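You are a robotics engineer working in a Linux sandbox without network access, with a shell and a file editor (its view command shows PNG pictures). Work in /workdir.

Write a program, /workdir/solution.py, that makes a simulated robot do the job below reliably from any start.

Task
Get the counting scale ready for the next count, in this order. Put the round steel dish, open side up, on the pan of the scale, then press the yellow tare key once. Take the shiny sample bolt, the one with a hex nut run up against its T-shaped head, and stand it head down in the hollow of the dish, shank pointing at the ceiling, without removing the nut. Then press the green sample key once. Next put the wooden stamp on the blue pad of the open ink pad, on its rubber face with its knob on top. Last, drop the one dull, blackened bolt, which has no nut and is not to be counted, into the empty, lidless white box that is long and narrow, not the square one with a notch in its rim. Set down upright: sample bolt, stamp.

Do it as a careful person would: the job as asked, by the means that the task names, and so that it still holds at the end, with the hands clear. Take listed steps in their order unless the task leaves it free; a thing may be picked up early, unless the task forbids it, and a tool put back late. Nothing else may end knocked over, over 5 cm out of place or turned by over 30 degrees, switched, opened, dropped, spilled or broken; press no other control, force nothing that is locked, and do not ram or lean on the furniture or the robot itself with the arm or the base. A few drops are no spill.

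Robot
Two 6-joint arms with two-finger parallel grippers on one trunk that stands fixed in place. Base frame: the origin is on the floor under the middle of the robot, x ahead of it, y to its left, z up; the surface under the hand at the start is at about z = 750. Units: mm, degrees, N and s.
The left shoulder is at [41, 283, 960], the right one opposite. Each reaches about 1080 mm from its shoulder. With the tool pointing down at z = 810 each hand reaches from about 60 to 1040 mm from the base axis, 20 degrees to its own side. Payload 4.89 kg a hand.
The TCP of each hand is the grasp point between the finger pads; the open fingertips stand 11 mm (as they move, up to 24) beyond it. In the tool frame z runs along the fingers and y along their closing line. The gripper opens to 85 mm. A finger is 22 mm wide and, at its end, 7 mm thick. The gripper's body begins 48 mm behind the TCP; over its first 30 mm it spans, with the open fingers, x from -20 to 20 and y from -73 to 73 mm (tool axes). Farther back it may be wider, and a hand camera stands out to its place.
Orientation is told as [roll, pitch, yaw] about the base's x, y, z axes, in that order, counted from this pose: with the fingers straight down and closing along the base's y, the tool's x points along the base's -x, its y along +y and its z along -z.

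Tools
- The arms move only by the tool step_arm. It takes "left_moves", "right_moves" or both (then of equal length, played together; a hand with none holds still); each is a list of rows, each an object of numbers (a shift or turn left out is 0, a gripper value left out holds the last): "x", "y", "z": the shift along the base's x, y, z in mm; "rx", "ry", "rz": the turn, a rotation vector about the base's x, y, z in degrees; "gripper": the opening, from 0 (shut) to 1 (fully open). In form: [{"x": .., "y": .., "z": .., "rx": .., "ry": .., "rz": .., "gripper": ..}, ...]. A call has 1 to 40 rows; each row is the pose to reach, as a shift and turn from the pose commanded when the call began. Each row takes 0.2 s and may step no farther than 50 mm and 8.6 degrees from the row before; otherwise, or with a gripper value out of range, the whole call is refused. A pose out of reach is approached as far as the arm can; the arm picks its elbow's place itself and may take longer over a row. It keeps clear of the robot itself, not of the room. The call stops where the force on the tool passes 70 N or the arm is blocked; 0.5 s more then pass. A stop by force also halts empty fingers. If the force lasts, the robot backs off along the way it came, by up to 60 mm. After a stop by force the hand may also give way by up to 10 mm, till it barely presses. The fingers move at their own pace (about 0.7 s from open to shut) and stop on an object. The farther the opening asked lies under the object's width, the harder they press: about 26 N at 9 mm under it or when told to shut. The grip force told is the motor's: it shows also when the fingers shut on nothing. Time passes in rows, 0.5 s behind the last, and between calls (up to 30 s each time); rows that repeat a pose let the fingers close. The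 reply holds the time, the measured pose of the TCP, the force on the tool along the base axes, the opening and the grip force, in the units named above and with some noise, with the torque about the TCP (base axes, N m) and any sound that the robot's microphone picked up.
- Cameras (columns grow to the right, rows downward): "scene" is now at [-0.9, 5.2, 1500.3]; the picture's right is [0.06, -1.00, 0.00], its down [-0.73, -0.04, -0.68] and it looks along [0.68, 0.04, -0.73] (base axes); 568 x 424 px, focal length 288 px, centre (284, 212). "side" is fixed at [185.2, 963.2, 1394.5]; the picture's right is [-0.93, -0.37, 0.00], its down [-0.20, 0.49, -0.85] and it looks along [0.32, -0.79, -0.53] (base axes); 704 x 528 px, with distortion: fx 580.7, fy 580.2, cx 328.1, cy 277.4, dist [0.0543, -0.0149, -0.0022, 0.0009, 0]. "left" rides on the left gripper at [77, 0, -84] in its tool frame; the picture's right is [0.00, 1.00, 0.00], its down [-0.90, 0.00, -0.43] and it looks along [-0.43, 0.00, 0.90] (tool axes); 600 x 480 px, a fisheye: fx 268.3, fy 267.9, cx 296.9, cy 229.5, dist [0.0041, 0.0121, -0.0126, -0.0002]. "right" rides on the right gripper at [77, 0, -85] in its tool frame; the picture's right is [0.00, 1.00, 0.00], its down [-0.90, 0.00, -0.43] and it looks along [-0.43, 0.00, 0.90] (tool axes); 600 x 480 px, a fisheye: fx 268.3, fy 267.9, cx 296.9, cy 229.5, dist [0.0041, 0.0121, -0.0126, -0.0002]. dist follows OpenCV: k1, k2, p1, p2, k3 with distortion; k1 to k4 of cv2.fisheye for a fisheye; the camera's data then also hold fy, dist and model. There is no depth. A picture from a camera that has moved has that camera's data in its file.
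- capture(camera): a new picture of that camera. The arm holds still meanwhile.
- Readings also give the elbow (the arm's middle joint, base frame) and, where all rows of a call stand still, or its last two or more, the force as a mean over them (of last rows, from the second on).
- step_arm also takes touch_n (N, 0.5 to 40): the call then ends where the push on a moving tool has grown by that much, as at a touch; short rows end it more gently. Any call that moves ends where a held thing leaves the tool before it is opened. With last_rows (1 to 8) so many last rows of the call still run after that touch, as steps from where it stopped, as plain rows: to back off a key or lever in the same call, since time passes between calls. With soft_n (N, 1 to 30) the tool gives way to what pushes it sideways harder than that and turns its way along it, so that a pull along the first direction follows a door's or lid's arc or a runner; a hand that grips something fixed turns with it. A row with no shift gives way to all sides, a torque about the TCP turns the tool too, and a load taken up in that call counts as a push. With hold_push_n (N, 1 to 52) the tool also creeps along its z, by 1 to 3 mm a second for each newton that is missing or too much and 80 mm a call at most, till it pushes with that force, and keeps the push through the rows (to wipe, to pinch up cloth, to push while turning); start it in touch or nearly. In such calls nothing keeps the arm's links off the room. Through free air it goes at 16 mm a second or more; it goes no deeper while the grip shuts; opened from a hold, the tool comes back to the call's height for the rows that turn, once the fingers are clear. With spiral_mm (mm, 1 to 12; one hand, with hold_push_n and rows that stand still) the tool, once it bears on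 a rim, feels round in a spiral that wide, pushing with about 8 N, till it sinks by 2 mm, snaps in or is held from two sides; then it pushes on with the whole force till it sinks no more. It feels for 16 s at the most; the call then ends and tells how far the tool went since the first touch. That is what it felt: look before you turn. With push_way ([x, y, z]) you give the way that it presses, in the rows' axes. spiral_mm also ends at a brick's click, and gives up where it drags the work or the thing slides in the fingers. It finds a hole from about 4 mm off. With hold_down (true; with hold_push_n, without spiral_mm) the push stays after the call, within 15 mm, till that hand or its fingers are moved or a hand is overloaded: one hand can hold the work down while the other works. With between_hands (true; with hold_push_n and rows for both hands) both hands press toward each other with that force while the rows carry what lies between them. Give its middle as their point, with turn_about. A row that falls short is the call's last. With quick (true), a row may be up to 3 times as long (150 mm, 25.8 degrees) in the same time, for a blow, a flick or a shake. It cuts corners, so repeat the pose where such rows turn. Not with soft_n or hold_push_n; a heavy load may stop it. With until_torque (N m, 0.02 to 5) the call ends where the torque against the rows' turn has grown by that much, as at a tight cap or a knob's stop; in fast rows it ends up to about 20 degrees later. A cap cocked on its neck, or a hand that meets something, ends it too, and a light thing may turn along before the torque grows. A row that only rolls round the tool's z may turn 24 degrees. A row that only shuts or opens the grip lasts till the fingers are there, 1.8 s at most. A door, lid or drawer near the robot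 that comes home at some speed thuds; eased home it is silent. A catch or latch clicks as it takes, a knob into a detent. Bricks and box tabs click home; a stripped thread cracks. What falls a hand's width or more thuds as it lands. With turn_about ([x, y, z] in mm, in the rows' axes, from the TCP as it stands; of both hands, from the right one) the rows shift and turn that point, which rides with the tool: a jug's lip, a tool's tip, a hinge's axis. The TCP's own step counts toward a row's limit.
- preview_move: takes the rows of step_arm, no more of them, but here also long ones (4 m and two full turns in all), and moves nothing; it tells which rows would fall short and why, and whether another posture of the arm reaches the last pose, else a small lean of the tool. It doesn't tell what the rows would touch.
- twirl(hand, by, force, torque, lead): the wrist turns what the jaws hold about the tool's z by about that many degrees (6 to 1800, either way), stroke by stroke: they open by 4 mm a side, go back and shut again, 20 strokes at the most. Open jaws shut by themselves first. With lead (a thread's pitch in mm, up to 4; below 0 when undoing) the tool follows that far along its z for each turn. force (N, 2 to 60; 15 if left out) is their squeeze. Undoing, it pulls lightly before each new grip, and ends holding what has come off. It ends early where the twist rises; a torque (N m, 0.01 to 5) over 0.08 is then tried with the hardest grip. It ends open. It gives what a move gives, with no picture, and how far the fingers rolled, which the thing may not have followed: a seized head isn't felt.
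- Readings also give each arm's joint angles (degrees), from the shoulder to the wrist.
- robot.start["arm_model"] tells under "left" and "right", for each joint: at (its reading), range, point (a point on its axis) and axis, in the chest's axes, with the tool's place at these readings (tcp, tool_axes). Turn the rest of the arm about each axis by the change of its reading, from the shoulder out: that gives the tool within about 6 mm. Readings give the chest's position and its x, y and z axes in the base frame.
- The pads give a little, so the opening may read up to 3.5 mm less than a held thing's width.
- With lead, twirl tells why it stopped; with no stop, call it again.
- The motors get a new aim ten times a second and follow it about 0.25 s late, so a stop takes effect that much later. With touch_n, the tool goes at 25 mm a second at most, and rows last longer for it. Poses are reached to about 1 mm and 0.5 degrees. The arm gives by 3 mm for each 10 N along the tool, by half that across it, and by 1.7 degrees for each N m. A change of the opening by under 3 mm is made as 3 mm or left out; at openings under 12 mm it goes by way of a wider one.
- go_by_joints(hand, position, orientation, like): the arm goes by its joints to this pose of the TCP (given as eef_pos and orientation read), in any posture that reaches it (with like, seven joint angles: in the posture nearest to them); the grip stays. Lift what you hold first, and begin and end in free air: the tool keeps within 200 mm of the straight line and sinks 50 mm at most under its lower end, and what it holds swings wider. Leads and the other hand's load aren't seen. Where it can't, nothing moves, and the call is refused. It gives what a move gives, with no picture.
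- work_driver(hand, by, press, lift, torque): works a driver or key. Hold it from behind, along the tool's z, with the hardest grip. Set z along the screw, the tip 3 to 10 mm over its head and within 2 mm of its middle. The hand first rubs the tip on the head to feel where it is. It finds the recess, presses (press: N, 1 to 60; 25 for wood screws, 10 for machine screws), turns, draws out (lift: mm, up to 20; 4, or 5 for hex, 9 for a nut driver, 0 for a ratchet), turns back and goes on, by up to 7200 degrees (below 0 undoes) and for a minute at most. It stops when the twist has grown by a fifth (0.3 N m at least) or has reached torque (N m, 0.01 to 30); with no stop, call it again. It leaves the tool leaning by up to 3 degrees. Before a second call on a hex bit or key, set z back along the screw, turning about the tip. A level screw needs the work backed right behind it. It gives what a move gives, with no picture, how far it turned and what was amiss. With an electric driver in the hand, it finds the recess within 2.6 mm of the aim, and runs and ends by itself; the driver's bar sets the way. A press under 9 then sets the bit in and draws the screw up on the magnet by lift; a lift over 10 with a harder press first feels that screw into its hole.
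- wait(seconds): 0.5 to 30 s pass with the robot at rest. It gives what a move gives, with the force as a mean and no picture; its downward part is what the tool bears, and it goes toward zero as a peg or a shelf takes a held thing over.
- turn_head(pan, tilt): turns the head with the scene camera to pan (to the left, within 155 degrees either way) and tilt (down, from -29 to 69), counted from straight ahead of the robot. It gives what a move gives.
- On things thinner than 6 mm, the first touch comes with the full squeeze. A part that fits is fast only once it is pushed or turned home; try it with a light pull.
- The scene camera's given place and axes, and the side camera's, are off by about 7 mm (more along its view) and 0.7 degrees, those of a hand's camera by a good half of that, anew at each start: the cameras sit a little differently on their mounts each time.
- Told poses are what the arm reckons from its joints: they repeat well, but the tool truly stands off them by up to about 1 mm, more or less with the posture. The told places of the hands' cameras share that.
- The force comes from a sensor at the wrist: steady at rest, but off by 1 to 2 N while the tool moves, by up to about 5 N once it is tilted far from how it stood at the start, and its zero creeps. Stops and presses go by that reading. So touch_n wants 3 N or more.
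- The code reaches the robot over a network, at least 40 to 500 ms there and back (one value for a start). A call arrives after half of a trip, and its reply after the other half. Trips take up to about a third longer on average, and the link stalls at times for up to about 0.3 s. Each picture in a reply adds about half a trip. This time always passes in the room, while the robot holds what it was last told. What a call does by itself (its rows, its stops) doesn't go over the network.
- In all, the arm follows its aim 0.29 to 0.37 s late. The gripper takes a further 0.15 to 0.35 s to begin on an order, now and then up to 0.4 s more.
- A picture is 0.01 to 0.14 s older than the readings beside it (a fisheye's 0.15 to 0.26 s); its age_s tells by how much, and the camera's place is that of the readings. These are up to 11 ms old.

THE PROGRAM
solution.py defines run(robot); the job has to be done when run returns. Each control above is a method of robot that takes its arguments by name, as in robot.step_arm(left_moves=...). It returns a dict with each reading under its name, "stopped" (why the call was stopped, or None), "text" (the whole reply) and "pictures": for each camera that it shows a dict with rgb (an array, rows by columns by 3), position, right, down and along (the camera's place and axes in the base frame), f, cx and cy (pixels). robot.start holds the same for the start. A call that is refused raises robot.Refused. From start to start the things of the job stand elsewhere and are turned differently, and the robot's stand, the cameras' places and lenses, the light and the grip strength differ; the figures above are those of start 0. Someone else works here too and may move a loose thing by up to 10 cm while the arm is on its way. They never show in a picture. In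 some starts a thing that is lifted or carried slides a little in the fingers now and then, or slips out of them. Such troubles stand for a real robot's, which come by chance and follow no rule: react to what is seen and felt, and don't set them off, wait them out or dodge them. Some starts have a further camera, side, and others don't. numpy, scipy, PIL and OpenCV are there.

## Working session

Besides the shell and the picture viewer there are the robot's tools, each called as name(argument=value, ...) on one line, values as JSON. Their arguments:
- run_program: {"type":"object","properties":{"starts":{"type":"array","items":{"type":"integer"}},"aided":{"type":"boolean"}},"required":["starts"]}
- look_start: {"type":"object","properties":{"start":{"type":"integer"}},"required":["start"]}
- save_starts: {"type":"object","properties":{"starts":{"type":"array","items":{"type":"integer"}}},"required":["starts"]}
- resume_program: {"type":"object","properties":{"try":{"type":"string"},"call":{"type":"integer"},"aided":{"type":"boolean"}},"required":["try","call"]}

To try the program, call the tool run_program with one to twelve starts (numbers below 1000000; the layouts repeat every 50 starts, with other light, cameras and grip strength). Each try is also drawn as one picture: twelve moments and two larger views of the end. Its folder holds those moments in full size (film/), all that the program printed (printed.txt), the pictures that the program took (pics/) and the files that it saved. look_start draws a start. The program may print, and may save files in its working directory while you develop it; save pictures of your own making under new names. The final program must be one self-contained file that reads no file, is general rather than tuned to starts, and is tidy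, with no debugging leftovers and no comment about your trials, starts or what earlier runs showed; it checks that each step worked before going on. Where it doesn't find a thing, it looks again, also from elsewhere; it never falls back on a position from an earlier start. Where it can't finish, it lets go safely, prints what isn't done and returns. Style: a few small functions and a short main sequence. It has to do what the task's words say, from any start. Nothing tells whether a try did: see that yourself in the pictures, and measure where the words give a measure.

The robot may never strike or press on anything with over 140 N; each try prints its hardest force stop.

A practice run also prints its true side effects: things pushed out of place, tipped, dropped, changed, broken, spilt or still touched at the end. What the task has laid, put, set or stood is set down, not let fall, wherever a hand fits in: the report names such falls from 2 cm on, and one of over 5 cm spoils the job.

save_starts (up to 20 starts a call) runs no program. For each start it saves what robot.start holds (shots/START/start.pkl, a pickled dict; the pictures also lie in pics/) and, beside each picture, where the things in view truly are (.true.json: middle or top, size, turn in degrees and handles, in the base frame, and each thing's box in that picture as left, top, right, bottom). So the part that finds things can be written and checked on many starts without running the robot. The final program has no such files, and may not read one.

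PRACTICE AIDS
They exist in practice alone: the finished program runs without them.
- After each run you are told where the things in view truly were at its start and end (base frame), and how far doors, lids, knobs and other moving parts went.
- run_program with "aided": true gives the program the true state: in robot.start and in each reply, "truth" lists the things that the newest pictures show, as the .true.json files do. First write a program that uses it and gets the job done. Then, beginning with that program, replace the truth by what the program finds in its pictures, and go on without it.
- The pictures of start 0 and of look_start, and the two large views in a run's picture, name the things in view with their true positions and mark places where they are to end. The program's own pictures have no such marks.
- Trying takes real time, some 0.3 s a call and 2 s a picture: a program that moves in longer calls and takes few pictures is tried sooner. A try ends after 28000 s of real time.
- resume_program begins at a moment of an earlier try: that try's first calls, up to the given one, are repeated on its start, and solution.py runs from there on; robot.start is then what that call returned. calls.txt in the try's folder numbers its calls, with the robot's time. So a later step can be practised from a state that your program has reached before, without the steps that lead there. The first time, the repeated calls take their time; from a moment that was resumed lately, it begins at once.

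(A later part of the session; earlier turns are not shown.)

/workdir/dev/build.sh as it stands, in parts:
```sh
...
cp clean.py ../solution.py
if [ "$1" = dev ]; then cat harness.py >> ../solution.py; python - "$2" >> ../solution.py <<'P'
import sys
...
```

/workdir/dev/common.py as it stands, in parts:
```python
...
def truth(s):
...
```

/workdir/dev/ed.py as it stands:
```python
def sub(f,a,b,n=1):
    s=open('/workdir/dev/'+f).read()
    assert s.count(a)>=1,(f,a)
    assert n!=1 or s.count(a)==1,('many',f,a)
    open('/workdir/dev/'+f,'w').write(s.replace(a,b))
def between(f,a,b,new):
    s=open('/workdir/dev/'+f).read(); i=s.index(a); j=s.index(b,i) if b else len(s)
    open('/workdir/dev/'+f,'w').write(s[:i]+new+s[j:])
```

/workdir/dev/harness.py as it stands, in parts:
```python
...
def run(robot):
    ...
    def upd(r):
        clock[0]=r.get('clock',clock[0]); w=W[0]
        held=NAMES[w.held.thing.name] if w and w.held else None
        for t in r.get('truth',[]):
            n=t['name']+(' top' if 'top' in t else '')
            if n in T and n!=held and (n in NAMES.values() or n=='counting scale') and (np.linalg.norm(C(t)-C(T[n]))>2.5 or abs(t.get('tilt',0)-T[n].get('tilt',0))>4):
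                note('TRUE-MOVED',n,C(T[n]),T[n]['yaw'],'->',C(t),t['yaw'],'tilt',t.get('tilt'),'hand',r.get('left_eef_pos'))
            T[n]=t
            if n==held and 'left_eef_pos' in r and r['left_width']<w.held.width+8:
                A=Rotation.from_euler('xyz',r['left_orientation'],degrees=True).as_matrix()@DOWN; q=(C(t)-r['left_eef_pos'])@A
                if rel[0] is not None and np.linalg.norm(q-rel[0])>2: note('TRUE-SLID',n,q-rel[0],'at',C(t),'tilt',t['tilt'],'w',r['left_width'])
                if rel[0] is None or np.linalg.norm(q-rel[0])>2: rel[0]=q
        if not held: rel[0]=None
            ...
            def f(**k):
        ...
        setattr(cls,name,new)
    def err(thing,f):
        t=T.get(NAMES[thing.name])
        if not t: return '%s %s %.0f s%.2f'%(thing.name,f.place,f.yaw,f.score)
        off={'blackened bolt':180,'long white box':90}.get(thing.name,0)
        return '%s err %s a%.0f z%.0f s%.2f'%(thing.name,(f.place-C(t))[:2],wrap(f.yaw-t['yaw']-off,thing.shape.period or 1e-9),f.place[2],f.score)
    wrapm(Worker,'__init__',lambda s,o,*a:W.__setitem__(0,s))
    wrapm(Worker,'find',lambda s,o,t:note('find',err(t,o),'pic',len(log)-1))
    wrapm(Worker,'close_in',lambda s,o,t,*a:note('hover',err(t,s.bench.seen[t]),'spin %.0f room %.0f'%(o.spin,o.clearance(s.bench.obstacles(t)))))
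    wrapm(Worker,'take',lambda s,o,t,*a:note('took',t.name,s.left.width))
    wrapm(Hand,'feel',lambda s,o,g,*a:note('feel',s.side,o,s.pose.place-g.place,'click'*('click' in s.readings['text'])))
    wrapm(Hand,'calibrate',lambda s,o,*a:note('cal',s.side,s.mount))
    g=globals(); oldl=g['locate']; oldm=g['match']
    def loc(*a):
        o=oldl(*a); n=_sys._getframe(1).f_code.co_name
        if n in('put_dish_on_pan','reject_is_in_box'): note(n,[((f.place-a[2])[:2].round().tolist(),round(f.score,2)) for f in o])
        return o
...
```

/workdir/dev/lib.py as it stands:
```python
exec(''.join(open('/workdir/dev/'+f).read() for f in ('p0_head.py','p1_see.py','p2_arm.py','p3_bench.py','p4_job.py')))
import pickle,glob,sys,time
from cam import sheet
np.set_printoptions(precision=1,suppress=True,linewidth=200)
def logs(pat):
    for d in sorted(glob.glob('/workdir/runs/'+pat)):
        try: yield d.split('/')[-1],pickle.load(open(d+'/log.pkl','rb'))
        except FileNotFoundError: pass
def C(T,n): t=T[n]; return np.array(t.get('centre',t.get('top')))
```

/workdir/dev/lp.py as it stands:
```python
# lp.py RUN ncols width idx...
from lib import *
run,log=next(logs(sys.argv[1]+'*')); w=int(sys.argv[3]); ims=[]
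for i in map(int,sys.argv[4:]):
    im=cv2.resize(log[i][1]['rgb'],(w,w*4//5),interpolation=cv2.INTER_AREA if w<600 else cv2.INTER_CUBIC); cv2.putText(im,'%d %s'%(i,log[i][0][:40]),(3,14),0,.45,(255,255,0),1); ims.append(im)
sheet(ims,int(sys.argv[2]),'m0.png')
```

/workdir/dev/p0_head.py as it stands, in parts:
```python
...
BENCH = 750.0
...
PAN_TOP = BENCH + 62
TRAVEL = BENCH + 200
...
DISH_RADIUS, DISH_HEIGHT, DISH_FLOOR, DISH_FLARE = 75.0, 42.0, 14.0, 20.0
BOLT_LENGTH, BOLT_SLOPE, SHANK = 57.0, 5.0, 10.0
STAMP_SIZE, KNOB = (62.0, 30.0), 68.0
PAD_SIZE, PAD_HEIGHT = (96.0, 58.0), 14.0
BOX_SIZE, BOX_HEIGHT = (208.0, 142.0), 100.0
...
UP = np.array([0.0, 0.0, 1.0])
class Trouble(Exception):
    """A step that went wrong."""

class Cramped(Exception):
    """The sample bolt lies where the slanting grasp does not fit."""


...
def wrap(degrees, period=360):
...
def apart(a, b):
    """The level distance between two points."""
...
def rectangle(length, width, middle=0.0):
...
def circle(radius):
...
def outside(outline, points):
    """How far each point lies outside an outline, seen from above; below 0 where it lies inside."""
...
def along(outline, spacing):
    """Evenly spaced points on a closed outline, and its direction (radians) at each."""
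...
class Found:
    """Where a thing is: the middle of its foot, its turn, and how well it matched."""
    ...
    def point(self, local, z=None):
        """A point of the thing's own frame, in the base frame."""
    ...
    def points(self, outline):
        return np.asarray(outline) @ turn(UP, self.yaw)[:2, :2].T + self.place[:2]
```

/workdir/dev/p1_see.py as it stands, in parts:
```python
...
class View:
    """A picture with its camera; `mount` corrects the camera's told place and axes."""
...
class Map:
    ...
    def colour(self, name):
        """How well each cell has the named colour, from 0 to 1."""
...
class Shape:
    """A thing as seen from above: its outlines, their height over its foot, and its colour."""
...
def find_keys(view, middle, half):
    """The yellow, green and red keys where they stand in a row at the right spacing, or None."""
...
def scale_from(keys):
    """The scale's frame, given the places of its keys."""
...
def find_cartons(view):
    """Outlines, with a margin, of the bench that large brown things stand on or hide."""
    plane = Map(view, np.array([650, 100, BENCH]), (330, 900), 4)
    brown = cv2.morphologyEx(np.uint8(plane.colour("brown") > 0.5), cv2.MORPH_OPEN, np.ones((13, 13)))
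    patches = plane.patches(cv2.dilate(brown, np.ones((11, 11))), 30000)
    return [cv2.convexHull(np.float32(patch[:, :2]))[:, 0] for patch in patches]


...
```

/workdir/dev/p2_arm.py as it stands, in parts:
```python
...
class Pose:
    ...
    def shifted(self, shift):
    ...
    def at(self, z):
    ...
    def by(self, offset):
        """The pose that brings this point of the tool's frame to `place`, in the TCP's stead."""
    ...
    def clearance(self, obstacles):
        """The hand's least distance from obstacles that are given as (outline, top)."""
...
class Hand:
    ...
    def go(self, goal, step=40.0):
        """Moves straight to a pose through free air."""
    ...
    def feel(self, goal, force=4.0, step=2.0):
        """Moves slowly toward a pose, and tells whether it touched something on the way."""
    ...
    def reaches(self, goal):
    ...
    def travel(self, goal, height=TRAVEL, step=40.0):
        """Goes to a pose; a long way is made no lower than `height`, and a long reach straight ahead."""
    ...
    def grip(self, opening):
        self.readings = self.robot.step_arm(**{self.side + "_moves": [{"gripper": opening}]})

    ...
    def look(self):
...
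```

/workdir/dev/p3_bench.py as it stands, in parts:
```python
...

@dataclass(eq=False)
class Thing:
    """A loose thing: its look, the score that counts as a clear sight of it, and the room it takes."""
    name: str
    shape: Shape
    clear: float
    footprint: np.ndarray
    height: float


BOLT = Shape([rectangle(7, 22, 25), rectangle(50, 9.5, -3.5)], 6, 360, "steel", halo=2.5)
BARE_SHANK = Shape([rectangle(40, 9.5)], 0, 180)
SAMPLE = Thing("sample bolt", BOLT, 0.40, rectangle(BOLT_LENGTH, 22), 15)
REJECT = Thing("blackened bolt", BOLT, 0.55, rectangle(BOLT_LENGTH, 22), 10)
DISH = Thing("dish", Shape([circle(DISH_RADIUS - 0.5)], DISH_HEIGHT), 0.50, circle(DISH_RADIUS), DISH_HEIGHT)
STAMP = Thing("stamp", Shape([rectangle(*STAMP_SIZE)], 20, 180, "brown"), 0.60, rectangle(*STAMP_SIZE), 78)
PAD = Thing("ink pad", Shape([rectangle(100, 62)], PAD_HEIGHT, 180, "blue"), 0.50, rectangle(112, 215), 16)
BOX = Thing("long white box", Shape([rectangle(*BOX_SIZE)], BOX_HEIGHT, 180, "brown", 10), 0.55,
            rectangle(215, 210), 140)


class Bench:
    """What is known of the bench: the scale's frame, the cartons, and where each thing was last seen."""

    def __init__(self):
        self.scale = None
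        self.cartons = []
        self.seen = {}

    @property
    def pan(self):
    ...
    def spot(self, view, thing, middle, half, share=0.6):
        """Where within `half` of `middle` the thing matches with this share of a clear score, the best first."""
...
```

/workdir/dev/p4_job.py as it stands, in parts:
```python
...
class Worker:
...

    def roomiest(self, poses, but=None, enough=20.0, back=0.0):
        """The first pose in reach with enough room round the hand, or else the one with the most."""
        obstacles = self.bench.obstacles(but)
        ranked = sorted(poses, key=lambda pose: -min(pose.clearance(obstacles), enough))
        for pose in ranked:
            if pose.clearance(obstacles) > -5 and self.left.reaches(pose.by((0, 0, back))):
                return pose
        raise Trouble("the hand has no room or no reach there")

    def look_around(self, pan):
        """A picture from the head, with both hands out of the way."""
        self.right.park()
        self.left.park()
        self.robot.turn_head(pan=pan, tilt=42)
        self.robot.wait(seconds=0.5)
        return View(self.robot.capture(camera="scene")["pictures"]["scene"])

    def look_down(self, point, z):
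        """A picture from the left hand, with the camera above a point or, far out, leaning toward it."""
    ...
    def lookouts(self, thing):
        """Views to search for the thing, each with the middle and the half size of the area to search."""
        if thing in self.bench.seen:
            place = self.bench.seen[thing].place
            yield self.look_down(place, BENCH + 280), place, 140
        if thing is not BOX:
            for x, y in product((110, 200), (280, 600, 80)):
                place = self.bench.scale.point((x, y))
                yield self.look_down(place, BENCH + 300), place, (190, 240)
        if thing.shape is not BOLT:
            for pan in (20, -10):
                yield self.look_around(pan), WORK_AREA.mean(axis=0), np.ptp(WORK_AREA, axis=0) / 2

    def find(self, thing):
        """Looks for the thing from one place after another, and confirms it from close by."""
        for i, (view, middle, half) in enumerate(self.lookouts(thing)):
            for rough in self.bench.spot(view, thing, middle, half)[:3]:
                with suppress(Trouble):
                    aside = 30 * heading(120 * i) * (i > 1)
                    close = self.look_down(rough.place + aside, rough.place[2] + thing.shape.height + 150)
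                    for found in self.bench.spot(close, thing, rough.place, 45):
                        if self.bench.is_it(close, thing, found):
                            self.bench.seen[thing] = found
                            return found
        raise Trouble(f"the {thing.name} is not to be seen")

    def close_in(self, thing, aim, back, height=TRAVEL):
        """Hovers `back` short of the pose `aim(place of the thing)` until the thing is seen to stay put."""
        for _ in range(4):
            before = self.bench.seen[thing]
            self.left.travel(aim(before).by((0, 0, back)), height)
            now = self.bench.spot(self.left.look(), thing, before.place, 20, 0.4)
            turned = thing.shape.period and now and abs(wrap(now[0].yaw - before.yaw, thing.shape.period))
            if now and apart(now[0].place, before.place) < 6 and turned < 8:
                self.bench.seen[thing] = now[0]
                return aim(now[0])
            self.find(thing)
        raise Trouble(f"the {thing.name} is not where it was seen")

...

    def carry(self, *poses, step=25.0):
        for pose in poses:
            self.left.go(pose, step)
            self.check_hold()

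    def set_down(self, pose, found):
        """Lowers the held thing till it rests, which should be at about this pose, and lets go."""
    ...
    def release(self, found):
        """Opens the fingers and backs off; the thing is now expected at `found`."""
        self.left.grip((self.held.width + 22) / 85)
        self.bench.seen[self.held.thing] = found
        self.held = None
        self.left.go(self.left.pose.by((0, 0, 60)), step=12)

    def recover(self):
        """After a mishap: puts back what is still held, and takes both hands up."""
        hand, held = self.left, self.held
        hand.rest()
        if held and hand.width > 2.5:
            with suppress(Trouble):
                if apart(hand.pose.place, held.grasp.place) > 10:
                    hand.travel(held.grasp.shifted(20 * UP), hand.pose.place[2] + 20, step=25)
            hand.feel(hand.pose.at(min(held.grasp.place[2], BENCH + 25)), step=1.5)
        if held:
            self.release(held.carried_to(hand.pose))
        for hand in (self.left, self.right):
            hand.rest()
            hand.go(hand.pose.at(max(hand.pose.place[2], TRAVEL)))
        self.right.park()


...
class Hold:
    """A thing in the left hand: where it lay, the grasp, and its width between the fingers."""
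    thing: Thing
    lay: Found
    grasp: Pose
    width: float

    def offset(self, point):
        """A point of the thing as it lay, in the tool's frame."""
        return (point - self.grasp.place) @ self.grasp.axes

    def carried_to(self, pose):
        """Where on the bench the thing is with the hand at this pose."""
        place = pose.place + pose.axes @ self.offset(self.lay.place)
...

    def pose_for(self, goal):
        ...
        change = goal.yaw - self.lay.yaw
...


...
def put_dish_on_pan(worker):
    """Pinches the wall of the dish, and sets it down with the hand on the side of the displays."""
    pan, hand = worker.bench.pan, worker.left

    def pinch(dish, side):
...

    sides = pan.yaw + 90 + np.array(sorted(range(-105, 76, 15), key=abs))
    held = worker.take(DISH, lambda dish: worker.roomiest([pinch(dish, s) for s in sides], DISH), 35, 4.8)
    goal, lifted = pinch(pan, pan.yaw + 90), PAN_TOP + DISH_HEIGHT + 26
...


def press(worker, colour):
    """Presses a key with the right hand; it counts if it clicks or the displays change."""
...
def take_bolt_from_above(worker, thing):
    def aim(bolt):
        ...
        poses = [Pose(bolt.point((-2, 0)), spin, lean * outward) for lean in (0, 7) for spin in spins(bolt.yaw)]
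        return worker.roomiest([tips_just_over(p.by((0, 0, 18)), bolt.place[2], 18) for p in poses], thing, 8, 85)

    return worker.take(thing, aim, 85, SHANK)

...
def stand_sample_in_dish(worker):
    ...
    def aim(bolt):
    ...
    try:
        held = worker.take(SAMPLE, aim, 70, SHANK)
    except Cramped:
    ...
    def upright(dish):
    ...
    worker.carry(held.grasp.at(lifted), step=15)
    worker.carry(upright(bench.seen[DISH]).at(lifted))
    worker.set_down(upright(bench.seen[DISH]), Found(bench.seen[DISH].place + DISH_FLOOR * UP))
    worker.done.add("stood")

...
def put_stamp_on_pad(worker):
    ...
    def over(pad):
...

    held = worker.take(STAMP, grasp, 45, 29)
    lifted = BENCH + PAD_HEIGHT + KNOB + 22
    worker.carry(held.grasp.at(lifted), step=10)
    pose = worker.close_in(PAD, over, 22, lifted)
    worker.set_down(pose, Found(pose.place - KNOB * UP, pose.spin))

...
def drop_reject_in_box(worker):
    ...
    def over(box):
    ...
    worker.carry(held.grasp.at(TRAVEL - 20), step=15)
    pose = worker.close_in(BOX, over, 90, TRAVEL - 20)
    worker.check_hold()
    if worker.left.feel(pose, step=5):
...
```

```bash
cd /workdir; for s in 137 118 139; do echo == $s; cut -c1-220 runs/012_start$s/notes.txt; done; grep -h "sample_stands\|reject_is_in\|put_dish" runs/012_start{2,128}/notes.txt
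```

```text
== 137
   39 cal right [ 0.9  1.7  1.2 -0.3  0.3 -0. ]
   70 cal left [ 2.4  2.4  5.  -0.1  0.5 -0.4]
   80 find stamp err [ 0.9 -0.3] a1 z750 s0.90 pic 2
   88 find dish err [0.3 0.2] a0 z750 s0.62 pic 4
   96 hover dish err [-0.5 -1.3] a0 z750 s0.35 spin 0 room 27
  102 feel left False [0.6 0.4 0.5] 
  104 took dish 5.2
  106 STOP stopped in row 5 (left hand): the held thing left the tool; the commanded pose is now the measured one [] [442.8, -2.2, 880.1] 0.0
  106 PRINT Trouble: stopped in row 5 (left hand): the held thing left the tool; the commanded pose is now the measured one
  122 find dish err [-0.6 -0.4] a0 z750 s0.62 pic 7
  128 TRUE-MOVED steel parts dish [439. -75. 771.] 90.0 -> [459. -20. 771.] 89.0 tilt 0 hand [439.2, 9.1, 826.3]
  139 find dish err [1.  0.2] a0 z750 s0.70 pic 10
  146 hover dish err [-0.4 -2. ] a0 z750 s0.41 spin -15 room 42
  151 feel left False [ 0.3 -0.  -0.2] 
  153 took dish 2.7
  156 put_dish_on_pan [([-2.0, -1.0], 0.3)]
  162 put_dish_on_pan [([-1.0, 0.0], 0.3)]
  169 feel left True [-0.4 -0.3 13.4] 
  172 PREVIEW left hand would fall short: row 5 (row 5: joint 3 at its end (1 is at the shoulder); short by 10.0 mm and 1.0 degrees; no clear posture reaches the last pose from here; it does with the tool turned by
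  183 find dish err [ 0.6 -0.5] a0 z812 s0.61 pic 15
  199 feel right True [ 0.6  0.1 10.4] click
  225 find sample bolt err [0.6 0.5] a2 z750 s0.65 pic 21
  237 hover sample bolt err [-0.9  2. ] a-1 z750 s0.65 spin -91 room 16
  244 feel left False [ 0.5  0.4 -0.5] 
  245 took sample bolt 10.1
  260 feel left True [-0.1 -0.1 11.8] 
  268 sample_stands [-4.9 -0.7  0. ] 2.0 0.33 true tilt 0 pic 23
  273 sample_stands [2.8 4.9 0. ] 0.0 0.46 true tilt 0 pic 24
  280 sample_stands [ 2.1 -3.5  0. ] 2.0 0.56 true tilt 0 pic 25
  299 feel right True [ 0.1 -0.5 10.3] click
  315 find ink pad err [0.5 0.1] a0 z750 s0.98 pic 30
  325 find stamp err [ 0.3 -0.3] a1 z750 s0.89 pic 32
  334 hover stamp err [0.3 0.2] a2 z750 s0.79 spin 41 room 138
  340 feel left False [-0.  -0.1  0.4] 
  343 took stamp 28.3
  348 hover ink pad err [-1.9 -1. ] a0 z750 s0.56 spin 29 room 185
  356 feel left True [ 0.   0.  14.3] 
  368 find ink pad err [-0.1  0.1] a0 z750 s0.77 pic 36
  376 find stamp err [0.3 0.1] a0 z764 s0.84 pic 38
  376 PREVIEW left hand would fall short: row 14 (row 14: joint 3 at its end (1 is at the shoulder); short by 17.0 mm and 1.0 degrees; no clear posture reaches the last pose from here; it does with the tool turned 
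  390 find long white box err [ 0.7 -3.4] a0 z750 s0.75 pic 40
  404 find blackened bolt err [-0.7  1.6] a1 z750 s0.69 pic 42
  414 hover blackened bolt err [0.3 4.6] a0 z750 s0.70 spin 88 room 125
  421 feel left False [ 0.4  0.9 -0.6] 
  422 took blackened bolt 10.1
  435 hover long white box err [-1.7  0.3] a0 z750 s0.62 spin -6 room 144
  440 feel left False [-0.3  0.3 -0.2] 
  451 find long white box err [-1.7 -1. ] a0 z750 s0.74 pic 46
  454 reject_is_in_box [([-5.0, 2.0], 0.67), ([-30.0, 4.0], 0.39), ([-26.0, 104.0], 0.38), ([-92.0, 73.0], 0.36)]
  454 PRINT All steps are done.
  462 cpu 27
== 118
   36 cal right [ 2.4 -2.3  7.7  0.2  0.   0.4]
   67 cal left [ 0.3  2.3  3.5 -0.1 -0.1 -0.2]
   75 find stamp err [ 1.9 -0.3] a0 z750 s0.60 pic 2
   83 find dish err [-1. -3.] a0 z750 s0.64 pic 4
   90 hover dish err [ 1.2 -3.8] a0 z750 s0.42 spin 0 room 40
   96 feel left False [-0.1 -0.1  0.6] 
   97 TRUE-MOVED steel parts dish [370.  -5. 771.] 96.0 -> [371.  -8. 771.] 97.0 tilt 1 hand [370.8, 64.0, 793.3]
   97 took dish 4.3
  100 put_dish_on_pan [([2.0, -6.0], 0.29)]
  104 put_dish_on_pan [([-8.0, 9.0], 0.27)]
  111 feel left True [-0.2 -0.4 16. ] 
  121 find dish err [ 1.3 -0.7] a0 z812 s0.64 pic 9
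  136 feel right True [ 0.3  0.4 10.9] click
  160 find sample bolt err [ 0.5 -1.2] a-1 z750 s0.66 pic 15
  170 hover sample bolt err [0.5 0.8] a-1 z750 s0.64 spin -91 room 14
  176 feel left False [-0.1 -0.1 -0. ] 
  178 took sample bolt 10.0
  191 feel left True [ 0.7 -0.1 13.4] 
  198 sample_stands [ 8.4 -1.4  0. ] 4.0 0.40 true tilt 0 pic 17
  203 sample_stands [3.5 0.7 0. ] 0.0 0.47 true tilt 0 pic 18
  210 sample_stands [ 2.8 -1.4  0. ] -2.0 0.59 true tilt 0 pic 19
  228 feel right True [ 0.6  0.2 10.7] click
  242 find ink pad err [1.4 0.4] a0 z750 s0.98 pic 24
  251 find stamp err [ 1.8 -0.3] a0 z750 s0.55 pic 26
  258 hover stamp err [ 1.8 -0.8] a0 z750 s0.76 spin -7 room 176
  264 feel left False [-0.1 -0.5  0. ] 
  266 took stamp 28.4
  272 hover ink pad err [ 0.8 -2. ] a0 z750 s0.56 spin 77 room 207
  279 feel left True [ 0.1  0.2 13.9] 
  292 find ink pad err [1.4 0.4] a0 z750 s0.77 pic 30
  299 find stamp err [1.9 0.7] a1 z764 s0.79 pic 32
  313 find long white box err [-0.6 -1.6] a0 z750 s0.78 pic 34
  329 find blackened bolt err [3.2 0. ] a0 z750 s0.71 pic 36
  337 hover blackened bolt err [ 3.7 -2.5] a0 z750 s0.68 spin -42 room 94
  343 feel left False [ 1.2 -0.1 -0.1] 
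  345 took blackened bolt 10.0
  355 hover long white box err [ 0.6 -1.6] a0 z750 s0.65 spin -4 room 131
  360 feel left False [0.1 0.5 0.8] 
  370 find long white box err [ 1.8 -4. ] a0 z750 s0.77 pic 40
  373 reject_is_in_box [([-2.0, 2.0], 0.71), ([-66.0, 78.0], 0.46), ([44.0, -94.0], 0.43), ([-38.0, 102.0], 0.39)]
  373 PRINT All steps are done.
  380 cpu 25
== 139
   39 cal right [ 0.2 -1.1 12.7 -0.1  0.2 -0.2]
   70 cal left [ 1.   5.5 -4.6 -0.5  0.6 -0.1]
   79 find stamp err [-0.5 -0.6] a0 z750 s0.92 pic 2
   87 find dish err [-2.  -3.4] a0 z750 s0.63 pic 4
   96 hover dish err [-2.  -1.2] a0 z750 s0.41 spin 15 room 40
  102 feel left False [ 0.6 -0.4  0.3] 
  103 took dish 2.8
  106 put_dish_on_pan [([1.0, -6.0], 0.35)]
  111 put_dish_on_pan [([0.0, 9.0], 0.3)]
  118 feel left True [ 0.1 -0.2 13.7] 
  129 find dish err [0.6 0.9] a-0 z812 s0.74 pic 9
  145 feel right True [-0.2  0.1 10.3] click
  164 find sample bolt err [-0.9 -1.4] a2 z750 s0.65 pic 14
  176 hover sample bolt err [0.6 1.1] a1 z750 s0.48 spin -89 room 16
  182 feel left False [ 0.6  0.1 -0. ] 
  184 took sample bolt 10.1
  198 feel left True [-0.4 -0.3 12.1] 
  205 sample_stands [4.9 0.  0. ] -4.0 0.46 true tilt 0 pic 16
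  210 sample_stands [5.6 0.7 0. ] 2.0 0.47 true tilt 0 pic 17
  217 sample_stands [ 3.5 -0.7  0. ] 2.0 0.57 true tilt 0 pic 18
  236 feel right True [-0.   0.2 10.9] click
  252 find ink pad err [-0.5 -1.2] a0 z750 s0.98 pic 23
  261 find stamp err [-0.5 -0.2] a0 z750 s0.91 pic 25
  269 hover stamp err [-0.5  0.3] a1 z750 s0.76 spin 33 room 98
  275 feel left False [ 0.2 -0.   0.4] 
  277 took stamp 28.3
  282 hover ink pad err [-2.9 -0.6] a1 z750 s0.57 spin 2 room 177
  290 feel left True [ 0.5  0.2 14.9] 
  301 find ink pad err [-0.5 -1.2] a0 z750 s0.77 pic 29
  309 find stamp err [-0.6 -0.7] a0 z764 s0.88 pic 31
  321 find long white box err [-0.3 -4.1] a0 z750 s0.75 pic 33
  337 find blackened bolt err [-0.1  0. ] a0 z750 s0.74 pic 35
  346 hover blackened bolt err [1.4 2. ] a1 z750 s0.71 spin 62 room 146
  353 feel left False [ 0.3 -0.3 -0.1] 
  354 took blackened bolt 10.1
  366 hover long white box err [-1.5 -2.8] a0 z750 s0.65 spin -1 room 116
  372 feel left False [-0.2  0.2  0.2] 
  373 STOP None ['heard: thud'] [1025.2, 273.5, 870.3] 32.5
  382 find long white box err [-0.3 -4.1] a0 z750 s0.74 pic 39
  385 reject_is_in_box [([0.0, -1.0], 0.74), ([-60.0, 80.0], 0.46), ([-36.0, 102.0], 0.41), ([-104.0, 74.0], 0.38)]
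  385 PRINT All steps are done.
  393 cpu 24
  102 put_dish_on_pan [([4.0, -3.0], 0.35)]
  108 put_dish_on_pan [([5.0, -4.0], 0.35)]
  200 sample_stands [-2.1 -1.4  0. ] 2.0 0.43 true tilt 0 pic 16
  204 sample_stands [ 4.2 -0.7  0. ] 0.0 0.53 true tilt 0 pic 17
  211 sample_stands [4.9 0.  0. ] 2.0 0.67 true tilt 0 pic 18
  394 reject_is_in_box [([5.0, -2.0], 0.84), ([-60.0, 78.0], 0.31), ([-91.0, 74.0], 0.31), ([6.0, 104.0], 0.33)]
  129 put_dish_on_pan [([2.0, -3.0], 0.34)]
  136 put_dish_on_pan [([1.0, -1.0], 0.36)]
  241 sample_stands [-2.1  0.   0. ] -2.0 0.47 true tilt 0 pic 20
  246 sample_stands [4.9 0.  0. ] 0.0 0.51 true tilt 0 pic 21
  253 sample_stands [2.8 0.7 0. ] -2.0 0.60 true tilt 0 pic 22
  426 reject_is_in_box [([4.0, 0.0], 0.66), ([-62.0, 78.0], 0.5), ([94.0, -12.0], 0.44), ([-36.0, 102.0], 0.39)]
```

```bash
cd /workdir/dev; cat > t1.py <<'E'
from lib import *
run,log=next(logs('012_start123'))
for i in range(4):
    v=View(log[i][1]); T=log[i][3]
    b=Bench(); keys=find_keys(v,(500,0),(300,700)); b.scale=scale_from(keys); b.cartons=find_cartons(v)
    print(log[i][0],[ (c.min(0),c.max(0)) for c in b.cartons])
    for thing in (DISH,PAD,STAMP,BOX):
        middle, half = ((950, 200), (250, 500)) if thing is BOX else ((500, 250), (230, 450))
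        print(thing.name,[(f.place,round(f.score,2)) for f in b.spot(v,thing,middle,half)])
print({k:C(T,k) for k in T})
E
python t1.py; python lp.py 012_start123 2 600 0 4 5
```

```text
look_around/get_bearings [(array([ 318., -368.], dtype=float32), array([362., 416.], dtype=float32)), (array([ 662., -496.], dtype=float32), array([982.,  32.], dtype=float32))]
dish [(array([441.1,   2.4, 750. ]), 0.74), (array([374.2, 359.7, 750. ]), 0.48), (array([395.6, 164.3, 750. ]), 0.31)]
ink pad [(array([413. , 409.3, 750. ]), 0.94), (array([392.9, 334.3, 750. ]), 0.38)]
stamp [(array([374.2, 212.5, 750. ]), 0.65)]
long white box [(array([1051.6,  224.5,  750. ]), 0.64), (array([1195.3,   79.1,  750. ]), 0.51)]
look_around/get_bearings [(array([ 318., -344.], dtype=float32), array([362., 420.], dtype=float32)), (array([ 662., -496.], dtype=float32), array([982.,  32.], dtype=float32))]
dish [(array([441.1,   2.4, 750. ]), 0.73), (array([374.2, 359.7, 750. ]), 0.48)]
ink pad [(array([413. , 409.3, 750. ]), 0.93), (array([392.9, 334.3, 750. ]), 0.38)]
stamp [(array([374.2, 212.5, 750. ]), 0.65)]
long white box [(array([1051.6,  224.5,  750. ]), 0.64), (array([1195.3,   79.1,  750. ]), 0.5)]
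look_around/get_bearings [(array([ 318., -368.], dtype=float32), array([362., 420.], dtype=float32)), (array([ 662., -496.], dtype=float32), array([982.,  32.], dtype=float32))]
dish [(array([441.1,   2.4, 750. ]), 0.73), (array([374.2, 359.7, 750. ]), 0.48)]
ink pad [(array([413. , 409.3, 750. ]), 0.94), (array([392.9, 334.3, 750. ]), 0.39)]
stamp [(array([374.2, 212.5, 750. ]), 0.65)]
long white box [(array([1051.6,  224.5,  750. ]), 0.64), (array([1195.3,   79.1,  750. ]), 0.5)]
look_around/get_bearings [(array([ 662., -496.], dtype=float32), array([982.,  32.], dtype=float32))]
dish [(array([441.1,   2.4, 750. ]), 0.74), (array([374.2, 359.7, 750. ]), 0.47), (array([394.3, 163. , 750. ]), 0.32)]
ink pad [(array([413. , 409.3, 750. ]), 0.94), (array([392.9, 334.3, 750. ]), 0.38)]
stamp [(array([374.2, 212.5, 750. ]), 0.65), (array([320.7, 258. , 750. ]), 0.55), (array([ 319.3, -199.7,  750. ]), 0.52), (array([322. , 365.1, 750. ]), 0.52)]
long white box [(array([1051.6,  224.5,  750. ]), 0.64), (array([1195.3,   79.1,  750. ]), 0.5)]
{'steel parts dish': array([433.,  -4., 771.]), 'scale pan top': array([ 485., -250.,  812.]), 'tare key': array([ 371., -274.,  789.]), 'sample bolt': array([570.,   2., 757.]), 'dish top': array([433.,  -4., 764.]), 'sample key': array([ 371., -300.,  789.]), 'rubber stamp': array([361., 206., 789.]), 'ink pad top': array([399., 401., 764.]), 'blackened t-bolt': array([436., 213., 755.]), 'oblong lidless box': array([1037.,  226.,  800.]), 'shipping carton near flap': array([ 792., -190., 1113.]), 'shipping carton right flap': array([ 908., -324., 1119.]), 'scale pan': array([ 485., -250.,  808.]), 'counting scale': array([ 455., -250.,  777.]), 'shipping carton left flap': array([ 965., -149., 1119.]), 'shipping carton': array([ 936.,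 -237.,  933.]), 'clear key': array([ 371., -327.,  789.]), 'power key': array([ 371., -353.,  789.]), 'bore gauge': array([ 400., -450.,  778.]), 'part-filled box left dust flap': array([ 476., -789.,  865.]), 'reject bin': array([ 460., -640.,  812.]), 'part-filled box lid': array([ 623., -863.,  948.]), 'ink pad': array([392., 366., 758.]), 'hex nut': array([570.,  19., 759.])}
```

View /workdir/dev/m0.png

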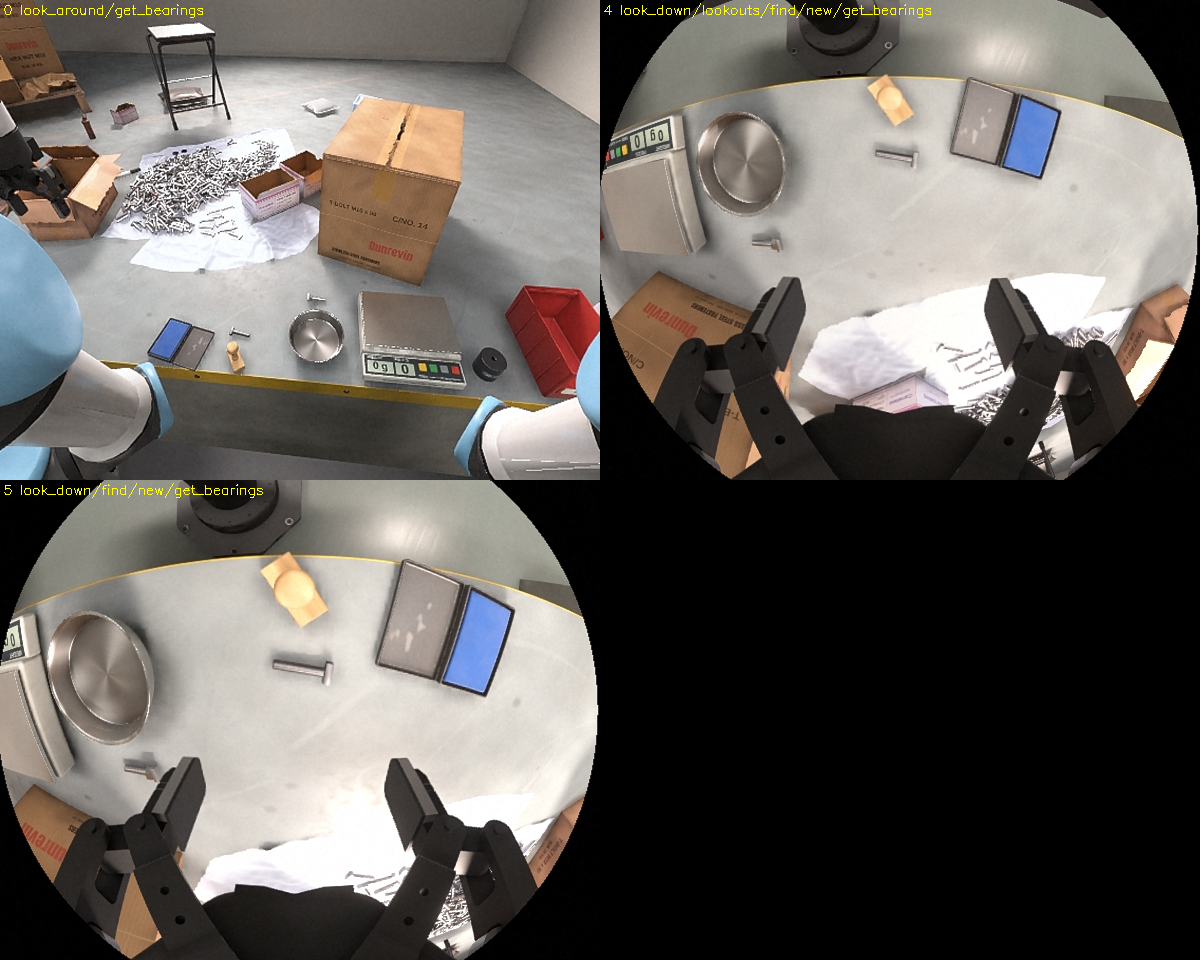

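```bash
cd /workdir/dev; cat common.py | head -30; ls ../shots | tr '\n' ' '; echo; grep -H "TRUE-\|STOP st" ../runs/*/notes.txt | cut -c9-200
```

```text
import pickle,json,glob,numpy as np
def load(s): return pickle.load(open(f'/workdir/shots/{s}/start.pkl','rb'))
def truth(s):
    T={}
    for f in glob.glob(f'/workdir/shots/{s}/pics/*.true.json'):
        for t in json.load(open(f))['things']:
            T[t['name']+(' top' if 'top' in t else '')]=t
    return T
0 1 10 11 12 13 14 15 16 17 18 19 2 20 21 22 23 24 25 26 27 28 29 3 30 31 32 33 34 35 36 37 38 39 4 5 6 7 8 9 
011_start14/notes.txt:  146 STOP stopped in row 13 (right hand): the force on the tool changed by as much as was asked; the commanded pose now  ['heard: click'] [502.2, 94.6, 1000.7] 26.9
011_start14/notes.txt:  238 STOP stopped in row 14 (right hand): the force on the tool changed by as much as was asked; the commanded pose now  ['heard: click'] [504.0, 94.8, 1000.2] 32.5
011_start14/notes.txt:  406 TRUE-SLID blackened t-bolt [29.8 -0.5 90.1] at [1044.  174.  758.] tilt 0 w 32.5
012_start118/notes.txt:   97 TRUE-MOVED steel parts dish [370.  -5. 771.] 96.0 -> [371.  -8. 771.] 97.0 tilt 1 hand [370.8, 64.0, 793.3]
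012_start122/notes.txt:  103 STOP stopped in row 5 (left hand): the held thing left the tool; the commanded pose is now the measured one [] [419.8, 126.8, 880.7] 0.0
012_start122/notes.txt:  104 TRUE-SLID steel parts dish [0.7 2.2 2.3] at [428.  94. 771.] tilt 0 w 0.0
012_start137/notes.txt:  106 STOP stopped in row 5 (left hand): the held thing left the tool; the commanded pose is now the measured one [] [442.8, -2.2, 880.1] 0.0
012_start137/notes.txt:  128 TRUE-MOVED steel parts dish [439. -75. 771.] 90.0 -> [459. -20. 771.] 89.0 tilt 0 hand [439.2, 9.1, 826.3]
012_start2/notes.txt:   99 TRUE-MOVED steel parts dish [373.  83. 771.] 174.0 -> [377.  81. 772.] 178.0 tilt 1 hand [374.3, 153.4, 792.5]
```

```bash
cd /workdir/dev; cat > t2.py <<'E'
from lib import *
from common import *
def gap(a,b):
    pa=along(a,2)[0]; return outside(b,pa).min()
rows=[]
for s in range(40):
    T=truth(s)
    try:
        F=lambda n:Found(C(T,n),T[n]['yaw'])
        b=F('blackened t-bolt').points(rectangle(57,22)); st=F('rubber stamp').points(rectangle(62,30)); 
        p=F('ink pad'); sz=T['ink pad']['size']; pd=p.points(rectangle(110,144)); d=F('steel parts dish').points(circle(75)); sb=F('sample bolt').points(rectangle(57,22))
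        rows.append((s,gap(b,st),gap(b,pd),gap(st,pd),gap(d,st),gap(d,pd),gap(d,sb),gap(b,sb),gap(st,sb),gap(pd,sb),gap(b,d)))
    except KeyError as e: print(s,e)
r=np.array(rows); print('bolt-stamp bolt-pad stamp-pad dish-stamp dish-pad dish-sample bolt-sample stamp-sample pad-sample bolt-dish'); print(r[:,1:].min(0)); print(r[r[:,1:].argmin(0),0])
E
python t2.py; cat ../runs/012_start137/printed.txt; ls ../runs/012_start137
```

```text
0 'ink pad'
1 'ink pad'
2 'ink pad'
3 'ink pad'
4 'ink pad'
5 'ink pad'
6 'ink pad'
8 'ink pad'
11 'ink pad'
12 'ink pad'
13 'ink pad'
14 'ink pad'
15 'ink pad'
16 'ink pad'
17 'ink pad'
18 'ink pad'
19 'ink pad'
20 'ink pad'
22 'ink pad'
23 'ink pad'
28 'ink pad'
30 'ink pad'
31 'ink pad'
32 'ink pad'
34 'ink pad'
37 'ink pad'
38 'ink pad'
bolt-stamp bolt-pad stamp-pad dish-stamp dish-pad dish-sample bolt-sample stamp-sample pad-sample bolt-dish
[ 53.5  12.   48.   67.5  50.   17.3  87.6  51.3 107.2  34.5]
[10. 24. 33. 39. 10. 39. 33. 21. 35. 33.]
Trouble: stopped in row 5 (left hand): the held thing left the tool; the commanded pose is now the measured one
All steps are done.
calls.txt
film
film.png
log.pkl
notes.txt
pics
printed.txt
solution.py
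```

```bash
cd /workdir/dev; cat > e1.py <<'E'
from ed import *
sub('p0_head.py','''class Cramped(Exception):
    """The sample bolt lies where the slanting grasp does not fit."""
''','''class Cramped(Trouble):
    """The hand has no room or no reach for what it is to do."""
''')
sub('p0_head.py','''self.place[:2]


''','''self.place[:2]
''')
sub('p1_see.py','''    brown = cv2.morphologyEx(np.uint8(plane.colour("brown") > 0.5), cv2.MORPH_OPEN, np.ones((13, 13)))
    patches = plane.patches(cv2.dilate(brown, np.ones((11, 11))), 30000)
''','''    cores = cv2.erode(np.uint8(plane.colour("brown") > 0.5), np.ones((17, 17)), borderValue=0)
    patches = plane.patches(cv2.dilate(cores, np.ones((27, 27))), 30000)
''')
between('p3_bench.py','@dataclass(eq=False)','class Bench','''@dataclass(eq=False)
class Thing:
    """A loose thing: its look, the score of a clear sight of it, the room it takes, and how it is gripped."""
    name: str
    shape: Shape
    clear: float
    footprint: np.ndarray
    height: float
    width: float = 0.0
    opening: float = 0.0


BOLT = Shape([rectangle(7, 22, 25), rectangle(50, 9.5, -3.5)], 6, 360, "steel", halo=2.5)
BARE_SHANK = Shape([rectangle(40, 9.5)], 0, 180)
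SAMPLE = Thing("sample bolt", BOLT, 0.40, rectangle(BOLT_LENGTH, 22), 15, width=10, opening=30)
REJECT = Thing("blackened bolt", BOLT, 0.55, rectangle(BOLT_LENGTH, 22), 10, width=10, opening=26)
DISH = Thing("dish", Shape([circle(DISH_RADIUS - 0.5)], DISH_HEIGHT), 0.50,
             circle(DISH_RADIUS), DISH_HEIGHT, width=4.5, opening=27)
STAMP = Thing("stamp", Shape([rectangle(*STAMP_SIZE)], 20, 180, "brown"), 0.60,
              rectangle(*STAMP_SIZE), 78, width=29, opening=51)
PAD = Thing("ink pad", Shape([rectangle(100, 62)], PAD_HEIGHT, 180, "blue"), 0.50, rectangle(112, 215), 16)
BOX = Thing("long white box", Shape([rectangle(*BOX_SIZE)], BOX_HEIGHT, 180, "brown", 10), 0.55,
            rectangle(215, 210), 140)


''')
sub('p0_head.py','BOLT_LENGTH, BOLT_SLOPE, SHANK = 57.0, 5.0, 10.0','BOLT_LENGTH, BOLT_SLOPE = 57.0, 5.0')
between('p4_job.py','    def roomiest','    def look_around','''    def roomiest(self, poses, but=None, enough=20.0, back=0.0):
        """The first pose in reach with enough room round the hand, or else the one with the most."""
        obstacles = self.bench.obstacles(but)
        tall = [(outline, top) for outline, top in obstacles if top > BENCH + 20]
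        for pose in sorted(poses, key=lambda pose: -min(pose.clearance(obstacles), enough)):
            if pose.clearance(tall) > -5 and self.left.reaches(pose.by((0, 0, back))):
                return pose
        raise Cramped("the hand has no room or no reach there")

''')
between('p4_job.py','        if thing in self.bench.seen:\n            place','        if thing.shape is not BOLT','''        sweeps = [(self.bench.seen[thing].place, 280, 140)] if thing in self.bench.seen else []
        if thing is not BOX:
            sweeps += [(self.bench.scale.point(p), 300, (190, 240)) for p in product((110, 200), (280, 600, 80))]
        for place, height, half in sweeps:
            with suppress(Cramped):
                yield self.look_down(place, BENCH + height), place, half
''')
sub('p4_job.py','''                with suppress(Trouble):
                    aside''','''                with suppress(Cramped):
                    aside''')
between('p4_job.py','    def close_in','    def carry','''    def close_in(self, thing, hover, height=TRAVEL, step=40.0):
        """Goes to the pose `hover(place of the thing)` until the thing is seen from there to have stayed put."""
        for _ in range(4):
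            before = self.bench.seen[thing]
            self.left.travel(hover(before), height, step)
            now = self.bench.spot(self.left.look(), thing, before.place, 20, 0.4)
            turned = thing.shape.period and now and abs(wrap(now[0].yaw - before.yaw, thing.shape.period))
            if now and apart(now[0].place, before.place) < 6 and turned < 8:
                self.bench.seen[thing] = now[0]
                return now[0]
            self.find(thing)
        raise Trouble(f"the {thing.name} is not where it was seen")

    def take(self, thing, aim, back):
        """Grasps the thing at the pose `aim(its place)`, after a last look from `back` short of that."""
        hand = self.left
        hand.grip(thing.opening)
        found = self.close_in(thing, lambda found: aim(found).by((0, 0, back)))
        grasp = aim(found)
        hand.go(grasp.by((0, 0, min(back, 45))))
        if hand.feel(grasp, step=2.5):
            if hand.pose.gap(grasp)[0] > 5:
                raise Trouble(f"the fingers met something at the {thing.name}")
            hand.go(hand.pose.shifted(2 * UP))
        hand.grip(0)
        self.held = Hold(thing, found, hand.pose)
        self.check_hold()
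        return self.held

    def check_hold(self):
        thing = self.held.thing
        if not 0.7 * thing.width - 1.5 < self.left.width < 1.3 * thing.width + 2:
            raise Trouble(f"the {thing.name} is not properly between the fingers")

''')
sub('p4_job.py','self.left.grip((self.held.width + 22) / 85)','self.left.grip(self.held.thing.opening)')
sub('p4_job.py','if held and hand.width > 2.5:','if held and hand.width > 1.5:')
sub('p4_job.py','''where it lay, the grasp, and its width between the fingers."""''','''where it lay, and the pose at which it was grasped."""''')
sub('p4_job.py','''    grasp: Pose
    width: float
''','''    grasp: Pose
''')
sub('p2_arm.py','[{"gripper": opening}]','[{"gripper": opening / 85}]')
sub('p4_job.py','pan, hand = worker.bench.pan, worker.left','pan = worker.bench.pan')
between('p4_job.py','for s in sides], DISH), 35, 4.8)','def press','''for s in sides], DISH), 35)
    goal, lifted = pinch(pan, pan.yaw + 90), PAN_TOP + DISH_HEIGHT + 26
    worker.carry(held.grasp.at(lifted), goal.at(lifted), step=20)
    worker.set_down(goal, pan)


''')
sub('p4_job.py','worker.take(thing, aim, 85, SHANK)','worker.take(thing, aim, 85)')
sub('p4_job.py','bolt.place[2], 18) for p in poses]','bolt.place[2], 16) for p in poses]')
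sub('p4_job.py','worker.take(SAMPLE, aim, 70, SHANK)','worker.take(SAMPLE, aim, 70)')
sub('p4_job.py','''    worker.carry(upright(bench.seen[DISH]).at(lifted))
    worker.set_down(upright(bench.seen[DISH]), Found(bench.seen[DISH].place + DISH_FLOOR * UP))
''','''    dish = worker.close_in(DISH, lambda dish: upright(dish).at(lifted + 20), lifted, step=25)
    worker.set_down(upright(dish), Found(dish.place + DISH_FLOOR * UP))
''')
sub('p4_job.py','worker.take(STAMP, grasp, 45, 29)','worker.take(STAMP, grasp, 45)')
sub('p4_job.py','''    pose = worker.close_in(PAD, over, 22, lifted)
''','''    pose = over(worker.close_in(PAD, lambda pad: over(pad).at(lifted), lifted, step=20))
''')
sub('p4_job.py','''    pose = worker.close_in(BOX, over, 90, TRAVEL - 20)
''','''    pose = over(worker.close_in(BOX, lambda box: over(box).by((0, 0, 90)), TRAVEL - 20))
''')
sub('harness.py',"r['left_width']<w.held.width+8","r['left_width']<w.held.thing.width+8")
sub('harness.py',"""'spin %.0f room %.0f'%(o.spin,o.clearance(s.bench.obstacles(t)))))""","""'spin %.0f'%s.left.pose.spin,'pic',len(log)-1))""")
E
python e1.py; ./build.sh dev; cat > t3.py <<'E'
from lib import *
from common import *
for run,log in logs('01[0-2]*'):
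    for c,p,m,T in log:
        if 'look_around' in c:
            print(run,[(c.min(0).tolist(),c.max(0).tolist()) for c in find_cartons(View(p))]); break
E
python t3.py
```

```text
978 clean.py
011_start14 [([666.0, -532.0], [982.0, -20.0]), ([722.0, 816.0], [982.0, 1000.0])]
012_start118 [([630.0, -516.0], [982.0, 24.0]), ([706.0, 872.0], [982.0, 1000.0])]
012_start121 [([594.0, -628.0], [982.0, -36.0]), ([662.0, 816.0], [882.0, 1000.0])]
012_start122 [([650.0, -432.0], [982.0, 72.0])]
012_start123 [([666.0, -476.0], [982.0, 32.0])]
012_start128 [([654.0, -504.0], [982.0, 24.0])]
012_start137 [([666.0, -556.0], [982.0, -28.0]), ([742.0, 832.0], [962.0, 1000.0])]
012_start139 [([654.0, -420.0], [982.0, 84.0])]
012_start2 [([602.0, -592.0], [982.0, -20.0]), ([678.0, 832.0], [894.0, 1000.0])]
```

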